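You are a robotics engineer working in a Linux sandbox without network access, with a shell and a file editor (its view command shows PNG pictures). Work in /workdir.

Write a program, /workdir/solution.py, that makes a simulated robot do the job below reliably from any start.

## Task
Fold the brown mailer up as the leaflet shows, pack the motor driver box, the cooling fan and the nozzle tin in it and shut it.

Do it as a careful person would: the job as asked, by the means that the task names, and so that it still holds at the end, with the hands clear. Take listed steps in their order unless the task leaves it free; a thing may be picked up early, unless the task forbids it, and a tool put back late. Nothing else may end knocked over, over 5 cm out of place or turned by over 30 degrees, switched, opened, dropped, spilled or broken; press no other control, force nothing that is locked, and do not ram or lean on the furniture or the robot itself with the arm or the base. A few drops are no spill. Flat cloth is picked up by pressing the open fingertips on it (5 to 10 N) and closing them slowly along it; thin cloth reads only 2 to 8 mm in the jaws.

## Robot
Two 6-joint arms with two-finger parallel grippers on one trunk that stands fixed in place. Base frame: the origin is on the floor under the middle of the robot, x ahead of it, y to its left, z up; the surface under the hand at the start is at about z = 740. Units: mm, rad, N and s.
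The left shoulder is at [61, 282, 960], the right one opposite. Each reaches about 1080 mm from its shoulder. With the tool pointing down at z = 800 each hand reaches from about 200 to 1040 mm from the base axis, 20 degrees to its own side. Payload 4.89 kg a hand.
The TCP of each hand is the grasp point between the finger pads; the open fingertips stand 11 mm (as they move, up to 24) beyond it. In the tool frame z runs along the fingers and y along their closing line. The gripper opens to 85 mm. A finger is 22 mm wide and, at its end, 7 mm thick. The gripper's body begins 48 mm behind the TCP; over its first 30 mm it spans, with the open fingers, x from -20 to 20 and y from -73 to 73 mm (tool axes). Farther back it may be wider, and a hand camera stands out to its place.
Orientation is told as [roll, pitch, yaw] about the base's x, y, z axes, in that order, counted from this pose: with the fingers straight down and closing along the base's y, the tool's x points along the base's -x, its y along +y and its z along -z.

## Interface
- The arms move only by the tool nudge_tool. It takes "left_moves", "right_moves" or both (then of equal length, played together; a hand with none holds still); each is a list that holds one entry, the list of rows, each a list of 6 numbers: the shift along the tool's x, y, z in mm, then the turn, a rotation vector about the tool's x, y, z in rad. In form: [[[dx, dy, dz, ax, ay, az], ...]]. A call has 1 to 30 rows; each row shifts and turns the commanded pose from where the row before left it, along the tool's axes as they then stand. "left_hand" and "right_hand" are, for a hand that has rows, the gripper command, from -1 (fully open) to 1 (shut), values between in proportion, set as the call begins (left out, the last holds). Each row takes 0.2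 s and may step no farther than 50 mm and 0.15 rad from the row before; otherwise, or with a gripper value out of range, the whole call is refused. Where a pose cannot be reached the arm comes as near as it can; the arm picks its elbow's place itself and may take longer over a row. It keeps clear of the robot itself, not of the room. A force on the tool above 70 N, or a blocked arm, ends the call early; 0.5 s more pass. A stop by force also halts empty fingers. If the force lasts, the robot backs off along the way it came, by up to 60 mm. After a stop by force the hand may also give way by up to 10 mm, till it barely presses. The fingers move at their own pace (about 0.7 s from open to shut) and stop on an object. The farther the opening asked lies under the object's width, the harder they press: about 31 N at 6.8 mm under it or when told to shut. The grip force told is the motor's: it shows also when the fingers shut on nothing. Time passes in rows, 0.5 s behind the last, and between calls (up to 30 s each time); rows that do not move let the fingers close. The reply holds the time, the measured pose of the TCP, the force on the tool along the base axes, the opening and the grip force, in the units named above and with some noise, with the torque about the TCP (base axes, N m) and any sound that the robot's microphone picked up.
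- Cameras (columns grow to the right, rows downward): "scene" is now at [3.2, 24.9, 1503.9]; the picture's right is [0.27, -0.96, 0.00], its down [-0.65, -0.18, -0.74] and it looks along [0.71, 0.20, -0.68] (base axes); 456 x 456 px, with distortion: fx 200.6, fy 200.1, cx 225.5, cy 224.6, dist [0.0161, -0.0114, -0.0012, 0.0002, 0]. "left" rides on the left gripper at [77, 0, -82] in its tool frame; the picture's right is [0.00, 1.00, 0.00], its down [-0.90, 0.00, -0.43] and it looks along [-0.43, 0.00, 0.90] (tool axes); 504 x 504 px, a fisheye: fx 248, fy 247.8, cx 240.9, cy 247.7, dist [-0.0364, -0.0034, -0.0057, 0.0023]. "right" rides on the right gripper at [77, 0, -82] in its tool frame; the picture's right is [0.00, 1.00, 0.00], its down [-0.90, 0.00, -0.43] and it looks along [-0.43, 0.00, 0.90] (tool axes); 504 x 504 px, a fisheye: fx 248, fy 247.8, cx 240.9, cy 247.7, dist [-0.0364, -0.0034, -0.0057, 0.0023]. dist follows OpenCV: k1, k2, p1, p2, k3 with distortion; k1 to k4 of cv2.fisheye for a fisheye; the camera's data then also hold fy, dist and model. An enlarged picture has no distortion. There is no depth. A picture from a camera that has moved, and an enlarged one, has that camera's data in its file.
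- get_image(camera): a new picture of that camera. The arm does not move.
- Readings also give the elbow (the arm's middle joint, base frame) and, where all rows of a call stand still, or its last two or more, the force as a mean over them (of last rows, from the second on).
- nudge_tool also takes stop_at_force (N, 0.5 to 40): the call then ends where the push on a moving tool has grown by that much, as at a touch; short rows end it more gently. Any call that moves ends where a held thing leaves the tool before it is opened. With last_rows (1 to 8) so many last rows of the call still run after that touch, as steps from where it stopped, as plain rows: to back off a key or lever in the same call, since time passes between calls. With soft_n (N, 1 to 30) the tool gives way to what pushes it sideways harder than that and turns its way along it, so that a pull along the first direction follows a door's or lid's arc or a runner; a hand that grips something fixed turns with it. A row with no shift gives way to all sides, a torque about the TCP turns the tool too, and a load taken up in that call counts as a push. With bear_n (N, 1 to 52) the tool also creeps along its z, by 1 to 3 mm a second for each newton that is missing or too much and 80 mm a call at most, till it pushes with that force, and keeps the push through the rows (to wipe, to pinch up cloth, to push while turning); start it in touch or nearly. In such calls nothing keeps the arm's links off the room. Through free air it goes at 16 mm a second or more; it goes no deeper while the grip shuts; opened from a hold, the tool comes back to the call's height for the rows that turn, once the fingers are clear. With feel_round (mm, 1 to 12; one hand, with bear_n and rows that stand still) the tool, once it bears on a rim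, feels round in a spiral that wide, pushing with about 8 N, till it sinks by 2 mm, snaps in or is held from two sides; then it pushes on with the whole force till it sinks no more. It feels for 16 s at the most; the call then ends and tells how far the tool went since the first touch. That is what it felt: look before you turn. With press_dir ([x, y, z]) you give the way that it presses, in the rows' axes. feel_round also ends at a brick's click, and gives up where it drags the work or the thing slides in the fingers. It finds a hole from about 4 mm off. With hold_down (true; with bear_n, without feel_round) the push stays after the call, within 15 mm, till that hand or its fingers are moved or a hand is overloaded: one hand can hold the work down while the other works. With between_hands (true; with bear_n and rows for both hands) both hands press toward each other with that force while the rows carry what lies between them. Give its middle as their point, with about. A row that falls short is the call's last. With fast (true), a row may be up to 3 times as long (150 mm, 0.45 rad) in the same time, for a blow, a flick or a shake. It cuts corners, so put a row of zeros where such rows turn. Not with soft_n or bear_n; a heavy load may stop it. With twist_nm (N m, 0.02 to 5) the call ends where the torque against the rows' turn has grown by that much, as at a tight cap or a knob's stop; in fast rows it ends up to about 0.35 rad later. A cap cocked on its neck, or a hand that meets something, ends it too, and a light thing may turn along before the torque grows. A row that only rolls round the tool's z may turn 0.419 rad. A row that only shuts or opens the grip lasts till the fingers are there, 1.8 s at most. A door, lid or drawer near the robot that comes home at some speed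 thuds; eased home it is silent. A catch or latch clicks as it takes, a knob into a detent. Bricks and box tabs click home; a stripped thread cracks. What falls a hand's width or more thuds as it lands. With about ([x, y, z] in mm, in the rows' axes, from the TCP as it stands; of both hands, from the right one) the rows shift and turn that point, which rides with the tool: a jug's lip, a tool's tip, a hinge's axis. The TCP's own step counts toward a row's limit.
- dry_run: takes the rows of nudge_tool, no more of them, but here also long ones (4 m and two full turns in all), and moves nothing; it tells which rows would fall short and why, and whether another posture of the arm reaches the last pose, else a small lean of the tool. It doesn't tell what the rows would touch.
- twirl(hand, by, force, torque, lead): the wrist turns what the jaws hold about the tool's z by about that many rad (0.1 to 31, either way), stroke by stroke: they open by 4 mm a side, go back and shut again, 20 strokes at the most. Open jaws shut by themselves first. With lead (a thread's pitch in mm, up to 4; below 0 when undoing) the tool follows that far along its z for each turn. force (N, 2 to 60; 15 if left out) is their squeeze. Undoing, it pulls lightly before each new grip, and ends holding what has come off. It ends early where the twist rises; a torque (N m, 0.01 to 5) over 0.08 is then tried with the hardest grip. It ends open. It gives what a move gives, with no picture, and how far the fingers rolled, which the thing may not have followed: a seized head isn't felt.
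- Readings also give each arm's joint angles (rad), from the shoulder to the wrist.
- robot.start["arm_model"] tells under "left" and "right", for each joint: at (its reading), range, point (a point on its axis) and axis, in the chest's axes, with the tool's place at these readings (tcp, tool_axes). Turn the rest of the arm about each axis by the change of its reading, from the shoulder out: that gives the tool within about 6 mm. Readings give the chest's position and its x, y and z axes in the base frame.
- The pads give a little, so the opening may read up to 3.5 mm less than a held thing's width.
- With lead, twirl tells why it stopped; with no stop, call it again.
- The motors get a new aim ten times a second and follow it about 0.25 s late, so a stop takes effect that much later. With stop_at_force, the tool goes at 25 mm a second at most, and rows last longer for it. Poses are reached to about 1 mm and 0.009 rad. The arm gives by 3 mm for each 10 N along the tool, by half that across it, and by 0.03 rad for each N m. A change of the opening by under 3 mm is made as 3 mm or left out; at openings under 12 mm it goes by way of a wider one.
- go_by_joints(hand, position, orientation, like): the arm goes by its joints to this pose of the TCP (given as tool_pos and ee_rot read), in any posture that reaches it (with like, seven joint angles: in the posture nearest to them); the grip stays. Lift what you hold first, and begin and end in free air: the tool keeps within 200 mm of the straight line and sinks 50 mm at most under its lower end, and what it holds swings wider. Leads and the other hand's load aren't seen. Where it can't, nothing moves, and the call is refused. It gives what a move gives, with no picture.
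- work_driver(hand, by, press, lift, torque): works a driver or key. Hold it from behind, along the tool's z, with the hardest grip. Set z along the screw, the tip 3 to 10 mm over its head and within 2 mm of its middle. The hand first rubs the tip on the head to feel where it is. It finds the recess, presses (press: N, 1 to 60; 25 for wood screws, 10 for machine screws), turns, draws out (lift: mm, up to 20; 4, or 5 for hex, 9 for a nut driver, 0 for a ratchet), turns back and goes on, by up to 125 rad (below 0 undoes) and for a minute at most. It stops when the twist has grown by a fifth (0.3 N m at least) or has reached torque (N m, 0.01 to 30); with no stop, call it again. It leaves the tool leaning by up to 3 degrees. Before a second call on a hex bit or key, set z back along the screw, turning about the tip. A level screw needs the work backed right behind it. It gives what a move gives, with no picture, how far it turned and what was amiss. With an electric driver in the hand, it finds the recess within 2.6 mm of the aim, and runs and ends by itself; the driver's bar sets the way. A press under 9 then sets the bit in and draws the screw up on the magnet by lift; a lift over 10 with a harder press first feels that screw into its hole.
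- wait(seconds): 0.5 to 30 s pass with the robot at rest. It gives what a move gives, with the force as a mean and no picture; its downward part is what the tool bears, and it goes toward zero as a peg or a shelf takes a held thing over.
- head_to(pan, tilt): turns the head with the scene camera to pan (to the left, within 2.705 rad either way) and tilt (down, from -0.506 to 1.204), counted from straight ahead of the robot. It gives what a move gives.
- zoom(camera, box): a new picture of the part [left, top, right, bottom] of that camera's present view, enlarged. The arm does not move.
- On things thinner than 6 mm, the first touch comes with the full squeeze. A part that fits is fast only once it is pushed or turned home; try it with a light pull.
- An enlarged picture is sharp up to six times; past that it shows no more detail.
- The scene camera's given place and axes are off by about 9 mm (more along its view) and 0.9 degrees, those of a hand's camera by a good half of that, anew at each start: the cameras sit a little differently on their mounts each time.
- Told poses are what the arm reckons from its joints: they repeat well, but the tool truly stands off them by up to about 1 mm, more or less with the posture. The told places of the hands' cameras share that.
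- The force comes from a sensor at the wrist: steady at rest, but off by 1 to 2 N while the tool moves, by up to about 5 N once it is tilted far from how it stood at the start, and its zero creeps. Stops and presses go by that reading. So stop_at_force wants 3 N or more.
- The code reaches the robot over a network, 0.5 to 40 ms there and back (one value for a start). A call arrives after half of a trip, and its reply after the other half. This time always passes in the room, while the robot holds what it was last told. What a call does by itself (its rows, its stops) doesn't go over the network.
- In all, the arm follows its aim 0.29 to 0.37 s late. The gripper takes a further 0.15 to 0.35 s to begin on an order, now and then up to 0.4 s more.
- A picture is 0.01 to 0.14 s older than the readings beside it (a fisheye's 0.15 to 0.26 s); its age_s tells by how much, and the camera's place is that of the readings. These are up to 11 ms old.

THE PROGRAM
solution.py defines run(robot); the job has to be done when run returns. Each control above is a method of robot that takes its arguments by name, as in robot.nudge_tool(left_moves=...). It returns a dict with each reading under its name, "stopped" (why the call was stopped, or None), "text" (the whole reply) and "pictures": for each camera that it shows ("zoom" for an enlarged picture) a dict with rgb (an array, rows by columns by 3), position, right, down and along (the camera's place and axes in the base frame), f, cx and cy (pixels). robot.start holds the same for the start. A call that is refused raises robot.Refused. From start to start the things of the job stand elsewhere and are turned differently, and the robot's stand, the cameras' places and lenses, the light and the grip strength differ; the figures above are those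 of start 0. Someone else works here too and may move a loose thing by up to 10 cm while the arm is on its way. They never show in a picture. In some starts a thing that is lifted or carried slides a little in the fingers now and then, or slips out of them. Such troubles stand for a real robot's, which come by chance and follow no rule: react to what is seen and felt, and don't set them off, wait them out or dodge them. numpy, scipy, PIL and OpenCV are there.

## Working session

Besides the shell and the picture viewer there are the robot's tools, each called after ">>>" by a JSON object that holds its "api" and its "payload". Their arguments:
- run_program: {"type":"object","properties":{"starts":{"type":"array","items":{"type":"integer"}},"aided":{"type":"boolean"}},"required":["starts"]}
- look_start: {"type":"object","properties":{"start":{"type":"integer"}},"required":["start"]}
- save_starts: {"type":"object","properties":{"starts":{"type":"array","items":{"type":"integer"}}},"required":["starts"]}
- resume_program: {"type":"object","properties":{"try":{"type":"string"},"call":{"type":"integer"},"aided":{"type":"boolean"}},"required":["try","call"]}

Start 0 reads:
time_s: 0.0
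left_tool_pos: [645.5, 290.0, 1034.4]
left_ee_rot: [-0.002, 0.0, 0.0]
left_wrist_force: [0.0, 0.0, 0.0]
left_ft_torque: [0.0, 0.0, 0.0]
left_gripper_width: 85.1
left_gripper_force: 0.1
left_joint angles: [-0.007, 0.248, 0.0, 1.569, 1.817, 1.569, -0.007]
left_elbow: [164.9, 414.0, 1372.0]
right_tool_pos: [624.1, -123.4, 1013.7]
right_ee_rot: [0.0, 0.0, 0.0]
right_wrist_force: [0.0, 0.0, 0.0]
right_ft_torque: [0.0, 0.0, 0.0]
right_gripper_width: 85.1
right_gripper_force: 0.1
right_joint angles: [0.272, 0.349, 0.0, 1.491, 1.838, 1.571, 0.272]
right_elbow: [198.0, -374.1, 1359.0]
chest position: [0.2, -0.1, 959.9]
chest axes: [[1.0, 0.0, 0.0], [0.0, 1.0, 0.0], [0.0, 0.0, 1.0]]
head pan, tilt: [0.272, 0.742]
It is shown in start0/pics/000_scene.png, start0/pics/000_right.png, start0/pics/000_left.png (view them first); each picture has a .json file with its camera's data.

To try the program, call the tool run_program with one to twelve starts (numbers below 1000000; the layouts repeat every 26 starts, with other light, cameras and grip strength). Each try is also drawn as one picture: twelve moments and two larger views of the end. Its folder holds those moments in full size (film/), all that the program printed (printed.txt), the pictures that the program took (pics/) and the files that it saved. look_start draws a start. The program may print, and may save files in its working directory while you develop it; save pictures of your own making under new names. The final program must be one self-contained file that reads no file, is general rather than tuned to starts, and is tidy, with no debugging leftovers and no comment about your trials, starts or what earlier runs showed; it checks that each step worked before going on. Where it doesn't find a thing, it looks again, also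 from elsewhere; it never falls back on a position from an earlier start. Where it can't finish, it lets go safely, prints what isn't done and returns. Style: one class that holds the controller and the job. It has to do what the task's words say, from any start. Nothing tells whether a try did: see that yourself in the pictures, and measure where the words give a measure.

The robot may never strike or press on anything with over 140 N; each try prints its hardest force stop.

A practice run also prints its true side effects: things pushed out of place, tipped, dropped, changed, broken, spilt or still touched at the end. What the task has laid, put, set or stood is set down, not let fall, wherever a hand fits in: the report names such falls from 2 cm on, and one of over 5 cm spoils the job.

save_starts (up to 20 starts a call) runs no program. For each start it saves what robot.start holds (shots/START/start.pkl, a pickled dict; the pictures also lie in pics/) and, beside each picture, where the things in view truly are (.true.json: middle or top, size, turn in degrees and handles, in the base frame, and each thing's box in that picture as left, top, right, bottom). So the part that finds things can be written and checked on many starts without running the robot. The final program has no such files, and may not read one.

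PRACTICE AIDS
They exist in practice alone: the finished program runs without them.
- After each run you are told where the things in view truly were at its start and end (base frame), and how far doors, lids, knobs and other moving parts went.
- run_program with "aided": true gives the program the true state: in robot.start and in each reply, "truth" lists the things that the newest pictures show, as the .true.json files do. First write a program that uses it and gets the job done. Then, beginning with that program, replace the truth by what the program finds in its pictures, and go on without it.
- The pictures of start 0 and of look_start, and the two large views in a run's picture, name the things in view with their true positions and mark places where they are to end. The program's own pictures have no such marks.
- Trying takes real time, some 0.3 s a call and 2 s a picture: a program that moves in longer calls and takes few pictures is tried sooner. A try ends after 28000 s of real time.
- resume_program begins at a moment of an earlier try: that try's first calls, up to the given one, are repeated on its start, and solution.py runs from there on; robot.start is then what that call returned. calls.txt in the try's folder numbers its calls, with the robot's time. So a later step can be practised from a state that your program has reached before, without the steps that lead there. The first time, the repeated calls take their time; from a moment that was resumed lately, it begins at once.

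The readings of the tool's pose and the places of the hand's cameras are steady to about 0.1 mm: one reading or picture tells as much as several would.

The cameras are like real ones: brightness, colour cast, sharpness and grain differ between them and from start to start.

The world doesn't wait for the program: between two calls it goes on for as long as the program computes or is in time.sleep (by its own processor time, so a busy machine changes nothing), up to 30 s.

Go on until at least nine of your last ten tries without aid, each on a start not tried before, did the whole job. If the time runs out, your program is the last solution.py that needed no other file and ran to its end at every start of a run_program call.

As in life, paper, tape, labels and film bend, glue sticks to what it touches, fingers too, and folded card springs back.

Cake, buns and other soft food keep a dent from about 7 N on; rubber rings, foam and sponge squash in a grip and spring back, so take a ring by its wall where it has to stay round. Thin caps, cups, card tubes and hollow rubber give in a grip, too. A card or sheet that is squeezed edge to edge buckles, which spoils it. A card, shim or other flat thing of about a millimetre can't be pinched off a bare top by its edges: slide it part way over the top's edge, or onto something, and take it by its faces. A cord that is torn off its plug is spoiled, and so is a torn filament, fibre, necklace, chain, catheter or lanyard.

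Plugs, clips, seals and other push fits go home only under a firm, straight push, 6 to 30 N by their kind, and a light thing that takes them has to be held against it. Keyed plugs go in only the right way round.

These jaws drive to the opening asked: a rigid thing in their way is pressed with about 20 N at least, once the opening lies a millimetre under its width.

```bash
cd /workdir; ls -laR . | head -50; for f in start0/pics/*.json; do echo $f; cat $f; echo; done; nproc; free -g; python3 -c "import cv2, scipy, numpy; print(cv2.__version__, scipy.__version__, numpy.__version__)"; python3 --version; pip list 2>/dev/null
```

```text
.:
total 16
drwxr-xr-x  4 agent agent 4096 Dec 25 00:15 .
drwxr-xr-x 22 root  root  4096 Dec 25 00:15 ..
drwxr-xr-x  2 agent agent 4096 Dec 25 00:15 pics
drwxr-xr-x  3 agent agent 4096 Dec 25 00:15 start0

./pics:
total 8
drwxr-xr-x 2 agent agent 4096 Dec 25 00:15 .
drwxr-xr-x 4 agent agent 4096 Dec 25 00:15 ..

./start0:
total 12
drwxr-xr-x 3 agent agent 4096 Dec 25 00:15 .
drwxr-xr-x 4 agent agent 4096 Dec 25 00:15 ..
drwxr-xr-x 2 agent agent 4096 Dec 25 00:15 pics

./start0/pics:
total 1004
drwxr-xr-x 2 agent agent   4096 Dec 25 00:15 .
drwxr-xr-x 3 agent agent   4096 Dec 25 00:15 ..
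-rw-r--r-- 1 agent agent    273 Jan  1  1970 000_left.json
-rw-r--r-- 1 agent agent 382121 Jan  1  1970 000_left.png
-rw-r--r-- 1 agent agent    271 Jan  1  1970 000_right.json
-rw-r--r-- 1 agent agent 328882 Jan  1  1970 000_right.png
-rw-r--r-- 1 agent agent    270 Jan  1  1970 000_scene.json
-rw-r--r-- 1 agent agent 290517 Jan  1  1970 000_scene.png
start0/pics/000_left.json
{"position": [568.7, 289.7, 1116.9], "right": [-0.0019, 1.0, -0.0016], "down": [0.9031, 0.0025, 0.4293], "along": [0.4294, -0.0006, -0.9031], "f": 248.0, "cx": 240.9, "cy": 247.7, "fy": 247.8, "dist": [-0.0364, -0.0034, -0.0057, 0.0023], "model": "fisheye", "age_s": 0.205}
start0/pics/000_right.json
{"position": [547.0, -122.3, 1095.1], "right": [-0.0014, 1.0, 0.0002], "down": [0.9033, 0.0013, 0.4291], "along": [0.4291, 0.0009, -0.9033], "f": 248.0, "cx": 240.9, "cy": 247.7, "fy": 247.8, "dist": [-0.0364, -0.0034, -0.0057, 0.0023], "model": "fisheye", "age_s": 0.18}
start0/pics/000_scene.json
{"position": [3.2, 24.9, 1503.9], "right": [0.2696, -0.963, 0.0], "down": [-0.6509, -0.1822, -0.737], "along": [0.7097, 0.1987, -0.6759], "f": 200.6, "cx": 225.5, "cy": 224.6, "fy": 200.1, "dist": [0.0161, -0.0114, -0.0012, 0.0002, 0], "model": "radial", "age_s": 0.115}
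2
               total        used        free      shared  buff/cache   available
Mem:               3           0           3           0           0           3
Swap:              0           0           0
4.12.0 1.16.1 2.3.5
Python 3.13.15
```

View /workdir/start0/pics/000_scene.png

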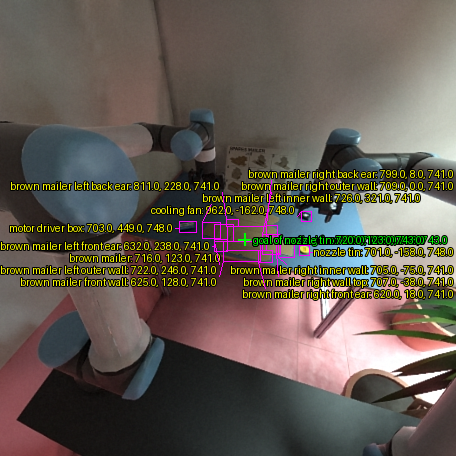

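View /workdir/start0/pics/000_right.png

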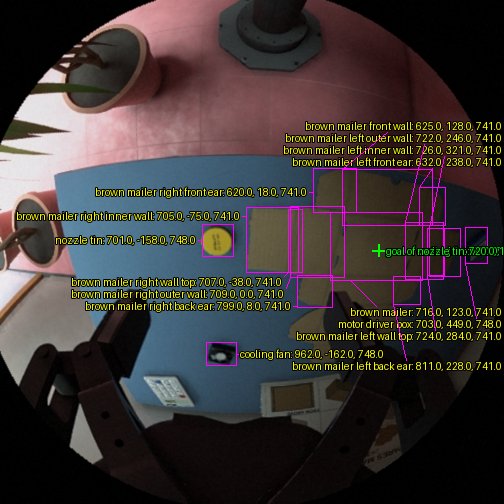

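View /workdir/start0/pics/000_left.png

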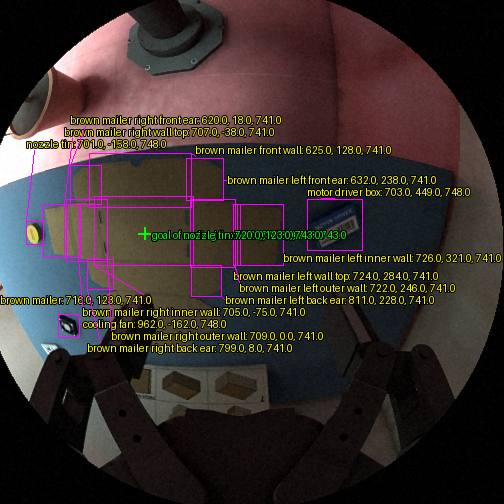

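>>> {"api": "save_starts", "payload": {"starts": [0,1,2,3,4,5,6,7,8,9,10,11,12]}}

```text
shots/0: start.pkl, pics/000_scene.true.json, pics/000_right.true.json, pics/000_left.true.json
shots/1: start.pkl, pics/000_scene.true.json, pics/000_right.true.json, pics/000_left.true.json
shots/2: start.pkl, pics/000_scene.true.json, pics/000_right.true.json, pics/000_left.true.json
shots/3: start.pkl, pics/000_scene.true.json, pics/000_right.true.json, pics/000_left.true.json
shots/4: start.pkl, pics/000_scene.true.json, pics/000_right.true.json, pics/000_left.true.json
shots/5: start.pkl, pics/000_scene.true.json, pics/000_right.true.json, pics/000_left.true.json
shots/6: start.pkl, pics/000_scene.true.json, pics/000_right.true.json, pics/000_left.true.json
shots/7: start.pkl, pics/000_scene.true.json, pics/000_right.true.json, pics/000_left.true.json
shots/8: start.pkl, pics/000_scene.true.json, pics/000_right.true.json, pics/000_left.true.json
shots/9: start.pkl, pics/000_scene.true.json, pics/000_right.true.json, pics/000_left.true.json
shots/10: start.pkl, pics/000_scene.true.json, pics/000_right.true.json, pics/000_left.true.json
shots/11: start.pkl, pics/000_scene.true.json, pics/000_right.true.json, pics/000_left.true.json
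shots/12: start.pkl, pics/000_scene.true.json, pics/000_right.true.json, pics/000_left.true.json
```

>>> {"api": "look_start", "payload": {"start": 1}}

```text
time_s: 0.0
left_tool_pos: [691.7, 271.3, 1042.4]
left_ee_rot: [0.0, 0.0, 0.0]
left_wrist_force: [0.0, 0.0, 0.0]
left_ft_torque: [0.0, 0.0, 0.0]
left_gripper_width: 85.2
left_gripper_force: 0.1
left_joint angles: [0.023, 0.36, 0.0, 1.398, 1.759, 1.571, 0.023]
left_elbow: [209.8, 409.9, 1358.2]
right_tool_pos: [534.1, -169.2, 1043.7]
right_ee_rot: [0.0, 0.0, 0.001]
right_wrist_force: [0.0, 0.0, 0.0]
right_ft_torque: [0.0, 0.0, 0.0]
right_gripper_width: 85.2
right_gripper_force: 0.0
right_joint angles: [0.234, 0.093, 0.0, 1.73, 1.822, 1.571, 0.232]
right_elbow: [97.1, -404.1, 1383.0]
chest position: [0.1, -0.1, 960.0]
chest axes: [[1.0, 0.0, 0.0], [0.0, 1.0, 0.0], [0.0, 0.0, 1.0]]
head pan, tilt: [-0.019, 0.96]
pictures: runs/002_start1/pics/000_scene.png, runs/002_start1/pics/000_right.png, runs/002_start1/pics/000_left.png
```

```bash
cd /workdir; ls -R shots/0 runs; cat shots/0/pics/000_scene.true.json; echo; python3 -c "
import pickle
d=pickle.load(open('shots/0/start.pkl','rb'))
for k,v in d.items():
    if k!='pictures': print(k,repr(v)[:3000])
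print({k:list(v) for k,v in d['pictures'].items()})
"
```

```text
runs:
002_start1

runs/002_start1:
pics

runs/002_start1/pics:
000_left.json
000_left.png
000_right.json
000_right.png
000_scene.json
000_scene.png

shots/0:
pics
start.pkl

shots/0/pics:
000_left.json
000_left.png
000_left.true.json
000_right.json
000_right.png
000_right.true.json
000_scene.json
000_scene.png
000_scene.true.json
{"time_s": 0.0, "things": [{"name": "brown mailer", "centre": [716.0, 123.0, 741.0], "size": [176.0, 113.0, 3.0], "yaw": -93.0, "tilt": 0, "foot_top_z": [740.0, 743.0], "box": [227, 226, 266, 250]}, {"name": "motor driver box", "centre": [703.0, 449.0, 748.0], "size": [82.0, 50.0, 17.0], "yaw": 118.0, "tilt": 0, "foot_top_z": [740.0, 757.0], "box": [179, 221, 196, 232]}, {"name": "brown mailer inside", "top": [720.0, 123.0, 743.0], "size": [132.0, 86.0], "yaw": -93.0}, {"name": "cooling fan", "centre": [962.0, -162.0, 748.0], "size": [50.0, 50.0, 16.0], "yaw": 163.0, "tilt": 0, "foot_top_z": [740.0, 756.0], "box": [301, 211, 311, 221]}, {"name": "nozzle tin", "centre": [701.0, -158.0, 748.0], "size": [45.0, 45.0, 16.0], "yaw": -175.0, "tilt": 0, "foot_top_z": [740.0, 756.0], "box": [299, 245, 309, 255]}, {"name": "brown mailer right inner wall", "centre": [705.0, -75.0, 741.0], "handles": [[703.0, -101.0, 741.0]], "moves": "turns", "axis": [-1.0, 0.05, 0.0], "pivot": [707.0, -41.0, 741.0], "now": 0.0, "shut_open": [90.0, 0.0], "box": [278, 238, 294, 257]}, {"name": "brown mailer right wall top", "centre": [707.0, -38.0, 741.0], "moves": "turns", "axis": [-1.0, 0.05, 0.0], "pivot": [707.0, -34.0, 741.0], "now": 0.0, "shut_open": [90.0, 0.0], "box": [276, 238, 280, 253]}, {"name": "brown mailer left front ear", "centre": [632.0, 238.0, 741.0], "handles": [[637.0, 257.0, 741.0]], "moves":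 "turns", "axis": [1.0, -0.05, 0.0], "pivot": [629.0, 213.0, 741.0], "now": -0.0, "shut_open": [90.0, 0.0], "box": [214, 239, 227, 251]}, {"name": "brown mailer left wall top", "centre": [724.0, 284.0, 741.0], "moves": "turns", "axis": [1.0, -0.05, 0.0], "pivot": [724.0, 280.0, 741.0], "now": 0.0, "shut_open": [90.0, 0.0]}, {"name": "brown mailer left inner wall", "centre": [726.0, 321.0, 741.0], "handles": [[728.0, 347.0, 741.0]], "moves": "turns", "axis": [1.0, -0.05, 0.0], "pivot": [725.0, 287.0, 741.0], "now": 0.0, "shut_open": [90.0, 0.0], "box": [202, 222, 220, 238]}, {"name": "brown mailer left outer wall", "centre": [722.0, 246.0, 741.0], "moves": "turns", "axis": [1.0, -0.05, 0.0], "pivot": [720.0, 211.0, 741.0], "now": -0.0, "shut_open": [90.0, 0.0], "box": [214, 224, 233, 241]}, {"name": "brown mailer right front ear", "centre": [620.0, 18.0, 741.0], "handles": [[623.0, -2.0, 741.0]], "moves": "turns", "axis": [-1.0, 0.05, 0.0], "pivot": [619.0, 43.0, 741.0], "now": -0.0, "shut_open": [90.0, 0.0], "box": [258, 250, 272, 262]}, {"name": "brown mailer right outer wall", "centre": [709.0, 0.0, 741.0], "moves": "turns", "axis": [-1.0, 0.05, 0.0], "pivot": [711.0, 35.0, 741.0], "now": -0.0, "shut_open": [90.0, 0.0], "box": [262, 234, 280, 254]}, {"name": "brown mailer front wall", "centre": [625.0, 128.0, 741.0], "moves": "turns", "axis": [0.05, 1.0, 0.0], "pivot": [659.0, 126.0, 741.0], "now": 0.0, "shut_open": [90.0, 0.0], "box": [223, 241, 260, 261]}, {"name": "brown mailer left back ear", "centre": [811.0, 228.0, 741.0], "handles": [[808.0, 248.0, 741.0]], "moves": "turns", "axis": [1.0, -0.05, 0.0], "pivot": [812.0, 203.0, 741.0], "now": 0.0, "shut_open": [90.0, 0.0], "box": [226, 219, 238, 226]}, {"name": "brown mailer right back ear", "centre": [799.0, 8.0,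 741.0], "handles": [[794.0, -11.0, 741.0]], "moves": "turns", "axis": [-1.0, 0.05, 0.0], "pivot": [803.0, 33.0, 741.0], "now": 0.0, "shut_open": [90.0, 0.0], "box": [266, 225, 277, 236]}]}
stopped None
text 'time_s: 0.0\nleft_tool_pos: [645.5, 290.0, 1034.4]\nleft_ee_rot: [-0.002, 0.0, 0.0]\nleft_wrist_force: [0.0, 0.0, 0.0]\nleft_ft_torque: [0.0, 0.0, 0.0]\nleft_gripper_width: 85.1\nleft_gripper_force: 0.1\nleft_joint angles: [-0.007, 0.248, 0.0, 1.569, 1.817, 1.569, -0.007]\nleft_elbow: [164.9, 414.0, 1372.0]\nright_tool_pos: [624.1, -123.4, 1013.7]\nright_ee_rot: [0.0, 0.0, 0.0]\nright_wrist_force: [0.0, 0.0, 0.0]\nright_ft_torque: [0.0, 0.0, 0.0]\nright_gripper_width: 85.1\nright_gripper_force: 0.1\nright_joint angles: [0.272, 0.349, 0.0, 1.491, 1.838, 1.571, 0.272]\nright_elbow: [198.0, -374.1, 1359.0]\nchest position: [0.2, -0.1, 959.9]\nchest axes: [[1.0, 0.0, 0.0], [0.0, 1.0, 0.0], [0.0, 0.0, 1.0]]\nhead pan, tilt: [0.272, 0.742]'
time_s 0.0
left_tool_pos [645.5, 290.0, 1034.4]
left_ee_rot [-0.002, 0.0, 0.0]
left_wrist_force [0.0, 0.0, 0.0]
left_ft_torque [0.0, 0.0, 0.0]
left_gripper_width 85.1
left_gripper_force 0.1
left_joint angles [-0.007, 0.248, 0.0, 1.569, 1.817, 1.569, -0.007]
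left_elbow [164.9, 414.0, 1372.0]
right_tool_pos [624.1, -123.4, 1013.7]
right_ee_rot [0.0, 0.0, 0.0]
right_wrist_force [0.0, 0.0, 0.0]
right_ft_torque [0.0, 0.0, 0.0]
right_gripper_width 85.1
right_gripper_force 0.1
right_joint angles [0.272, 0.349, 0.0, 1.491, 1.838, 1.571, 0.272]
right_elbow [198.0, -374.1, 1359.0]
chest position [0.2, -0.1, 959.9]
chest axes [[1.0, 0.0, 0.0], [0.0, 1.0, 0.0], [0.0, 0.0, 1.0]]
head pan, tilt [0.272, 0.742]
arm_model {'left': {'at': [-0.00716, 0.24853, 0.0, 1.56835, 1.81671, 1.56957, -0.00681], 'range': [[-2.96706, 2.96706], [-1.65806, 1.95477], [0.0, 0.0], [0.03491, 2.86234], [-1.15192, 4.76475], [-2.96706, 2.96706], [-3.05433, 3.05433]], 'point': [[60.0, 420.0, 0.0], [61.0, 282.0, 0.0], [61.0, 282.0, 0.0], [164.6, 413.7, 411.9], [544.8, 416.4, 316.5], [545.7, 289.4, 316.5], [645.7, 290.0, 216.5]], 'axis': [[0.0, 0.0, -1.0], [-0.0071, 1.0, 0.0], [0.0, 0.0, 0.0], [-0.0071, 1.0, 0.0], [0.0071, -1.0, 0.0], [1.0, 0.0071, -0.0001], [0.0001, 0.0012, 1.0]], 'slides': [False, False, False, False, False, False, False], 'tcp': [645.6, 289.9, 74.4], 'tool_axes': [[-1.0, -0.0003, 0.0001], [-0.0003, 1.0, -0.0012], [-0.0001, -0.0012, -1.0]]}, 'right': {'at': [0.2721, 0.34854, 0.0, 1.49016, 1.83818, 1.56992, 0.27227], 'range': [[-2.96706, 2.96706], [-1.65806, 1.95477], [0.0, 0.0], [0.03491, 2.86234], [-1.15192, 4.76475], [-2.96706, 2.96706], [-3.05433, 3.05433]], 'point': [[60.0, -420.0, 0.0], [22.9, -287.1, 0.0], [22.9, -287.1, 0.0], [197.9, -374.3, 399.5], [562.0, -272.7, 295.7], [527.9, -150.4, 295.7], [624.2, -123.4, 195.7]], 'axis': [[0.0, 0.0, 1.0], [-0.2687, 0.9632, 0.0], [0.0, 0.0, 0.0], [-0.2687, 0.9632, 0.0], [0.2687, -0.9632, 0.0], [-0.9632, -0.2687, 0.0005], [-0.0007, 0.0007, -1.0]], 'slides': [False, False, False, False, False, False, False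], 'tcp': [624.1, -123.3, 53.6], 'tool_axes': [[-1.0, 0.0002, 0.0007], [0.0002, 1.0, 0.0007], [-0.0007, 0.0007, -1.0]]}}
{'scene': ['position', 'right', 'down', 'along', 'f', 'cx', 'cy', 'fy', 'dist', 'model', 'age_s', 'rgb'], 'right': ['position', 'right', 'down', 'along', 'f', 'cx', 'cy', 'fy', 'dist', 'model', 'age_s', 'rgb'], 'left': ['position', 'right', 'down', 'along', 'f', 'cx', 'cy', 'fy', 'dist', 'model', 'age_s', 'rgb']}
```

>>> {"api": "save_starts", "payload": {"starts": [13,14,15,16,17,18,19,20,21,22,23,24,25]}}

```text
shots/13: start.pkl, pics/000_scene.true.json, pics/000_right.true.json, pics/000_left.true.json
shots/14: start.pkl, pics/000_scene.true.json, pics/000_right.true.json, pics/000_left.true.json
shots/15: start.pkl, pics/000_scene.true.json, pics/000_right.true.json, pics/000_left.true.json
shots/16: start.pkl, pics/000_scene.true.json, pics/000_right.true.json, pics/000_left.true.json
shots/17: start.pkl, pics/000_scene.true.json, pics/000_right.true.json, pics/000_left.true.json
shots/18: start.pkl, pics/000_scene.true.json, pics/000_right.true.json, pics/000_left.true.json
shots/19: start.pkl, pics/000_scene.true.json, pics/000_right.true.json, pics/000_left.true.json
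shots/20: start.pkl, pics/000_scene.true.json, pics/000_right.true.json, pics/000_left.true.json
shots/21: start.pkl, pics/000_scene.true.json, pics/000_right.true.json, pics/000_left.true.json
shots/22: start.pkl, pics/000_scene.true.json, pics/000_right.true.json, pics/000_left.true.json
shots/23: start.pkl, pics/000_scene.true.json, pics/000_right.true.json, pics/000_left.true.json
shots/24: start.pkl, pics/000_scene.true.json, pics/000_right.true.json, pics/000_left.true.json
shots/25: start.pkl, pics/000_scene.true.json, pics/000_right.true.json, pics/000_left.true.json
```

```bash
cd /workdir; cat > /tmp/t.py <<'E'
import json,glob
for s in range(26):
    T={}
    for c in ['scene','left','right']:
        for t in json.load(open(f'shots/{s}/pics/000_{c}.true.json'))['things']:
            T[t['name']]=t
    print(s, end=' ')
    for n,t in T.items():
        if 'moves' not in t:
            print('  ',n,t.get('centre',t.get('top')),t['size'],t['yaw'])
    if s==0:
        for n,t in T.items():
            print(t)
E
python3 /tmp/t.py
```

```text
0    brown mailer [716.0, 123.0, 741.0] [176.0, 113.0, 3.0] -93.0
   motor driver box [703.0, 449.0, 748.0] [82.0, 50.0, 17.0] 118.0
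   brown mailer inside [720.0, 123.0, 743.0] [132.0, 86.0] -93.0
   cooling fan [962.0, -162.0, 748.0] [50.0, 50.0, 16.0] 163.0
   nozzle tin [701.0, -158.0, 748.0] [45.0, 45.0, 16.0] -175.0
{'name': 'brown mailer', 'centre': [716.0, 123.0, 741.0], 'size': [176.0, 113.0, 3.0], 'yaw': -93.0, 'tilt': 0, 'foot_top_z': [740.0, 743.0], 'box': [330, 212, 422, 280]}
{'name': 'motor driver box', 'centre': [703.0, 449.0, 748.0], 'size': [82.0, 50.0, 17.0], 'yaw': 118.0, 'tilt': 0, 'foot_top_z': [740.0, 757.0], 'box': [465, 227, 487, 263]}
{'name': 'brown mailer inside', 'top': [720.0, 123.0, 743.0], 'size': [132.0, 86.0], 'yaw': -93.0}
{'name': 'cooling fan', 'centre': [962.0, -162.0, 748.0], 'size': [50.0, 50.0, 16.0], 'yaw': 163.0, 'tilt': 0, 'foot_top_z': [740.0, 756.0], 'box': [206, 342, 236, 365]}
{'name': 'nozzle tin', 'centre': [701.0, -158.0, 748.0], 'size': [45.0, 45.0, 16.0], 'yaw': -175.0, 'tilt': 0, 'foot_top_z': [740.0, 756.0], 'box': [202, 224, 233, 256]}
{'name': 'brown mailer right inner wall', 'centre': [705.0, -75.0, 741.0], 'handles': [[703.0, -101.0, 741.0]], 'moves': 'turns', 'axis': [-1.0, 0.05, 0.0], 'pivot': [707.0, -41.0, 741.0], 'now': 0.0, 'shut_open': [90.0, 0.0], 'box': [246, 207, 298, 272]}
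{'name': 'brown mailer right wall top', 'centre': [707.0, -38.0, 741.0], 'moves': 'turns', 'axis': [-1.0, 0.05, 0.0], 'pivot': [707.0, -34.0, 741.0], 'now': 0.0, 'shut_open': [90.0, 0.0], 'box': [288, 209, 302, 272]}
{'name': 'brown mailer left front ear', 'centre': [632.0, 238.0, 741.0], 'handles': [[637.0, 257.0, 741.0]], 'moves': 'turns', 'axis': [1.0, -0.05, 0.0], 'pivot': [629.0, 213.0, 741.0], 'now': -0.0, 'shut_open': [90.0, 0.0], 'box': [419, 187, 445, 225]}
{'name': 'brown mailer left wall top', 'centre': [724.0, 284.0, 741.0], 'moves': 'turns', 'axis': [1.0, -0.05, 0.0], 'pivot': [724.0, 280.0, 741.0], 'now': 0.0, 'shut_open': [90.0, 0.0], 'box': [427, 228, 444, 275]}
{'name': 'brown mailer left inner wall', 'centre': [726.0, 321.0, 741.0], 'handles': [[728.0, 347.0, 741.0]], 'moves': 'turns', 'axis': [1.0, -0.05, 0.0], 'pivot': [725.0, 287.0, 741.0], 'now': 0.0, 'shut_open': [90.0, 0.0], 'box': [429, 228, 460, 276]}
{'name': 'brown mailer left outer wall', 'centre': [722.0, 246.0, 741.0], 'moves': 'turns', 'axis': [1.0, -0.05, 0.0], 'pivot': [720.0, 211.0, 741.0], 'now': -0.0, 'shut_open': [90.0, 0.0], 'box': [405, 222, 443, 279]}
{'name': 'brown mailer right front ear', 'centre': [620.0, 18.0, 741.0], 'handles': [[623.0, -2.0, 741.0]], 'moves': 'turns', 'axis': [-1.0, 0.05, 0.0], 'pivot': [619.0, 43.0, 741.0], 'now': -0.0, 'shut_open': [90.0, 0.0], 'box': [313, 168, 356, 212]}
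{'name': 'brown mailer right outer wall', 'centre': [709.0, 0.0, 741.0], 'moves': 'turns', 'axis': [-1.0, 0.05, 0.0], 'pivot': [711.0, 35.0, 741.0], 'now': -0.0, 'shut_open': [90.0, 0.0], 'box': [290, 206, 344, 277]}
{'name': 'brown mailer front wall', 'centre': [625.0, 128.0, 741.0], 'moves': 'turns', 'axis': [0.05, 1.0, 0.0], 'pivot': [659.0, 126.0, 741.0], 'now': 0.0, 'shut_open': [90.0, 0.0], 'box': [342, 169, 432, 225]}
{'name': 'brown mailer left back ear', 'centre': [811.0, 228.0, 741.0], 'handles': [[808.0, 248.0, 741.0]], 'moves': 'turns', 'axis': [1.0, -0.05, 0.0], 'pivot': [812.0, 203.0, 741.0], 'now': 0.0, 'shut_open': [90.0, 0.0], 'box': [393, 276, 420, 304]}
{'name': 'brown mailer right back ear', 'centre': [799.0, 8.0, 741.0], 'handles': [[794.0, -11.0, 741.0]], 'moves': 'turns', 'axis': [-1.0, 0.05, 0.0], 'pivot': [803.0, 33.0, 741.0], 'now': 0.0, 'shut_open': [90.0, 0.0], 'box': [297, 275, 332, 307]}
1    brown mailer [769.0, 45.0, 741.0] [176.0, 113.0, 3.0] -61.0
   motor driver box [794.0, 341.0, 748.0] [82.0, 50.0, 17.0] 162.0
   brown mailer inside [772.0, 47.0, 743.0] [132.0, 86.0] -61.0
   cooling fan [801.0, -265.0, 748.0] [50.0, 50.0, 16.0] 129.0
   nozzle tin [719.0, -225.0, 748.0] [45.0, 45.0, 16.0] -152.0
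2    brown mailer [812.0, -27.0, 741.0] [176.0, 113.0, 3.0] 9.0
   motor driver box [702.0, 326.0, 748.0] [82.0, 50.0, 17.0] 101.0
   brown mailer inside [811.0, -23.0, 743.0] [132.0, 86.0] 9.0
   cooling fan [738.0, -316.0, 748.0] [50.0, 50.0, 16.0] -34.0
   nozzle tin [649.0, -181.0, 748.0] [45.0, 45.0, 16.0] -92.0
3    brown mailer [714.0, 204.0, 741.0] [176.0, 113.0, 3.0] -44.0
   motor driver box [699.0, 542.0, 748.0] [82.0, 50.0, 17.0] -56.0
   brown mailer inside [717.0, 207.0, 743.0] [132.0, 86.0] -44.0
   cooling fan [660.0, -30.0, 748.0] [50.0, 50.0, 16.0] -170.0
   nozzle tin [636.0, -168.0, 748.0] [45.0, 45.0, 16.0] 129.0
4    brown mailer [706.0, 23.0, 741.0] [176.0, 113.0, 3.0] -100.0
   motor driver box [717.0, 391.0, 748.0] [82.0, 50.0, 17.0] 156.0
   brown mailer inside [710.0, 23.0, 743.0] [132.0, 86.0] -100.0
   cooling fan [757.0, -275.0, 748.0] [50.0, 50.0, 16.0] 152.0
   nozzle tin [921.0, -249.0, 748.0] [45.0, 45.0, 16.0] 77.0
5    brown mailer [739.0, 32.0, 741.0] [176.0, 113.0, 3.0] -87.0
   motor driver box [756.0, 411.0, 748.0] [82.0, 50.0, 17.0] 102.0
   brown mailer inside [743.0, 32.0, 743.0] [132.0, 86.0] -87.0
   cooling fan [908.0, -200.0, 748.0] [50.0, 50.0, 16.0] -96.0
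   nozzle tin [820.0, -271.0, 748.0] [45.0, 45.0, 16.0] 49.0
6    brown mailer [735.0, -69.0, 741.0] [176.0, 113.0, 3.0] -79.0
   motor driver box [799.0, 282.0, 748.0] [82.0, 50.0, 17.0] -26.0
   brown mailer inside [738.0, -68.0, 743.0] [132.0, 86.0] -79.0
   cooling fan [895.0, -328.0, 748.0] [50.0, 50.0, 16.0] 71.0
   nozzle tin [665.0, -276.0, 748.0] [45.0, 45.0, 16.0] -151.0
7    brown mailer [744.0, 43.0, 741.0] [176.0, 113.0, 3.0] -93.0
   motor driver box [900.0, 248.0, 748.0] [82.0, 50.0, 17.0] 70.0
   brown mailer inside [748.0, 43.0, 743.0] [132.0, 86.0] -93.0
   cooling fan [982.0, -141.0, 748.0] [50.0, 50.0, 16.0] 85.0
   nozzle tin [754.0, -243.0, 748.0] [45.0, 45.0, 16.0] -169.0
8    brown mailer [762.0, -5.0, 741.0] [176.0, 113.0, 3.0] -56.0
   motor driver box [789.0, 281.0, 748.0] [82.0, 50.0, 17.0] -28.0
   brown mailer inside [766.0, -2.0, 743.0] [132.0, 86.0] -56.0
   cooling fan [743.0, -359.0, 748.0] [50.0, 50.0, 16.0] -15.0
   nozzle tin [703.0, -251.0, 748.0] [45.0, 45.0, 16.0] 138.0
9    brown mailer [775.0, 57.0, 741.0] [176.0, 113.0, 3.0] -126.0
   motor driver box [671.0, 286.0, 748.0] [82.0, 50.0, 17.0] -148.0
   brown mailer inside [778.0, 54.0, 743.0] [132.0, 86.0] -126.0
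   cooling fan [682.0, -228.0, 748.0] [50.0, 50.0, 16.0] -171.0
   nozzle tin [803.0, -251.0, 748.0] [45.0, 45.0, 16.0] 165.0
10    brown mailer [749.0, 73.0, 741.0] [176.0, 113.0, 3.0] -71.0
   motor driver box [788.0, 350.0, 748.0] [82.0, 50.0, 17.0] 97.0
   brown mailer inside [753.0, 74.0, 743.0] [132.0, 86.0] -71.0
   cooling fan [833.0, -198.0, 748.0] [50.0, 50.0, 16.0] -43.0
   nozzle tin [688.0, -224.0, 748.0] [45.0, 45.0, 16.0] 6.0
11    brown mailer [772.0, 6.0, 741.0] [176.0, 113.0, 3.0] -122.0
   motor driver box [759.0, 258.0, 748.0] [82.0, 50.0, 17.0] -71.0
   brown mailer inside [775.0, 4.0, 743.0] [132.0, 86.0] -122.0
   cooling fan [976.0, -271.0, 748.0] [50.0, 50.0, 16.0] -127.0
   nozzle tin [790.0, -313.0, 748.0] [45.0, 45.0, 16.0] 112.0
12    brown mailer [754.0, -52.0, 741.0] [176.0, 113.0, 3.0] -104.0
   motor driver box [905.0, 215.0, 748.0] [82.0, 50.0, 17.0] -139.0
   brown mailer inside [758.0, -53.0, 743.0] [132.0, 86.0] -104.0
   cooling fan [868.0, -295.0, 748.0] [50.0, 50.0, 16.0] -101.0
   nozzle tin [631.0, -209.0, 748.0] [45.0, 45.0, 16.0] -23.0
13    brown mailer [582.0, 508.0, 741.0] [176.0, 113.0, 3.0] -56.0
   motor driver box [333.0, 689.0, 748.0] [82.0, 50.0, 17.0] -7.0
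   brown mailer inside [585.0, 510.0, 743.0] [132.0, 86.0] -56.0
   cooling fan [798.0, 209.0, 748.0] [50.0, 50.0, 16.0] -82.0
   nozzle tin [639.0, 251.0, 748.0] [45.0, 45.0, 16.0] -65.0
14    brown mailer [724.0, 23.0, 741.0] [176.0, 113.0, 3.0] -99.0
   motor driver box [842.0, 328.0, 748.0] [82.0, 50.0, 17.0] -51.0
   brown mailer inside [728.0, 22.0, 743.0] [132.0, 86.0] -99.0
   cooling fan [792.0, -296.0, 748.0] [50.0, 50.0, 16.0] 149.0
   nozzle tin [840.0, -210.0, 748.0] [45.0, 45.0, 16.0] 164.0
15    brown mailer [759.0, 183.0, 741.0] [176.0, 113.0, 3.0] -60.0
   motor driver box [756.0, 425.0, 748.0] [82.0, 50.0, 17.0] 94.0
   brown mailer inside [762.0, 185.0, 743.0] [132.0, 86.0] -60.0
   cooling fan [877.0, -85.0, 748.0] [50.0, 50.0, 16.0] 88.0
   nozzle tin [832.0, -195.0, 748.0] [45.0, 45.0, 16.0] -116.0
16    brown mailer [818.0, -38.0, 741.0] [176.0, 113.0, 3.0] 20.0
   motor driver box [736.0, 377.0, 748.0] [82.0, 50.0, 17.0] -46.0
   brown mailer inside [817.0, -34.0, 743.0] [132.0, 86.0] 20.0
   cooling fan [806.0, -303.0, 748.0] [50.0, 50.0, 16.0] -136.0
   nozzle tin [712.0, -386.0, 748.0] [45.0, 45.0, 16.0] -64.0
17    brown mailer [743.0, 5.0, 741.0] [176.0, 113.0, 3.0] -71.0
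   motor driver box [710.0, 353.0, 748.0] [82.0, 50.0, 17.0] 71.0
   brown mailer inside [746.0, 6.0, 743.0] [132.0, 86.0] -71.0
   cooling fan [829.0, -298.0, 748.0] [50.0, 50.0, 16.0] 100.0
   nozzle tin [749.0, -373.0, 748.0] [45.0, 45.0, 16.0] -106.0
18    brown mailer [741.0, 125.0, 741.0] [176.0, 113.0, 3.0] -113.0
   motor driver box [648.0, 336.0, 748.0] [82.0, 50.0, 17.0] -55.0
   brown mailer inside [745.0, 124.0, 743.0] [132.0, 86.0] -113.0
   cooling fan [840.0, -122.0, 748.0] [50.0, 50.0, 16.0] -26.0
   nozzle tin [648.0, -306.0, 748.0] [45.0, 45.0, 16.0] -156.0
19    brown mailer [748.0, -1.0, 741.0] [176.0, 113.0, 3.0] -113.0
   motor driver box [669.0, 342.0, 748.0] [82.0, 50.0, 17.0] 139.0
   brown mailer inside [751.0, -3.0, 743.0] [132.0, 86.0] -113.0
   cooling fan [796.0, -321.0, 748.0] [50.0, 50.0, 16.0] 80.0
   nozzle tin [681.0, -328.0, 748.0] [45.0, 45.0, 16.0] -176.0
20    brown mailer [758.0, 145.0, 741.0] [176.0, 113.0, 3.0] -61.0
   motor driver box [722.0, 431.0, 748.0] [82.0, 50.0, 17.0] 144.0
   brown mailer inside [761.0, 147.0, 743.0] [132.0, 86.0] -61.0
   cooling fan [692.0, -230.0, 748.0] [50.0, 50.0, 16.0] -38.0
   nozzle tin [806.0, -238.0, 748.0] [45.0, 45.0, 16.0] -160.0
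21    brown mailer [762.0, -48.0, 741.0] [176.0, 113.0, 3.0] -108.0
   motor driver box [699.0, 229.0, 748.0] [82.0, 50.0, 17.0] 61.0
   brown mailer inside [766.0, -49.0, 743.0] [132.0, 86.0] -108.0
   cooling fan [792.0, -354.0, 748.0] [50.0, 50.0, 16.0] -111.0
   nozzle tin [682.0, -405.0, 748.0] [45.0, 45.0, 16.0] -69.0
22    brown mailer [708.0, -41.0, 741.0] [176.0, 113.0, 3.0] -89.0
   motor driver box [861.0, 219.0, 748.0] [82.0, 50.0, 17.0] -173.0
   brown mailer inside [712.0, -41.0, 743.0] [132.0, 86.0] -89.0
   cooling fan [755.0, -345.0, 748.0] [50.0, 50.0, 16.0] 143.0
   nozzle tin [947.0, -241.0, 748.0] [45.0, 45.0, 16.0] -53.0
23    brown mailer [743.0, 206.0, 741.0] [176.0, 113.0, 3.0] -119.0
   motor driver box [726.0, 446.0, 748.0] [82.0, 50.0, 17.0] -39.0
   brown mailer inside [747.0, 204.0, 743.0] [132.0, 86.0] -119.0
   cooling fan [903.0, -176.0, 748.0] [50.0, 50.0, 16.0] 127.0
   nozzle tin [653.0, -95.0, 748.0] [45.0, 45.0, 16.0] -95.0
24    brown mailer [747.0, 87.0, 741.0] [176.0, 113.0, 3.0] -124.0
   motor driver box [731.0, 436.0, 748.0] [82.0, 50.0, 17.0] -145.0
   brown mailer inside [751.0, 85.0, 743.0] [132.0, 86.0] -124.0
   cooling fan [878.0, -277.0, 748.0] [50.0, 50.0, 16.0] 133.0
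   nozzle tin [783.0, -207.0, 748.0] [45.0, 45.0, 16.0] 156.0
25    brown mailer [762.0, 261.0, 741.0] [176.0, 113.0, 3.0] -118.0
   motor driver box [703.0, 499.0, 748.0] [82.0, 50.0, 17.0] 104.0
   brown mailer inside [766.0, 259.0, 743.0] [132.0, 86.0] -118.0
   cooling fan [790.0, -263.0, 748.0] [50.0, 50.0, 16.0] 74.0
   nozzle tin [684.0, -69.0, 748.0] [45.0, 45.0, 16.0] -167.0
```

```bash
cd /workdir; python3 -c "
import cv2,numpy as np
for c in ['scene','left','right']:
    ims=[cv2.resize(cv2.imread(f'shots/{s}/pics/000_{c}.png'),(504,504)) for s in range(12)]
    cv2.imwrite(f'/tmp/m_{c}.png',np.vstack([np.hstack(ims[i*4:i*4+4]) for i in range(3)]))
"
```

```text
(no output)
```

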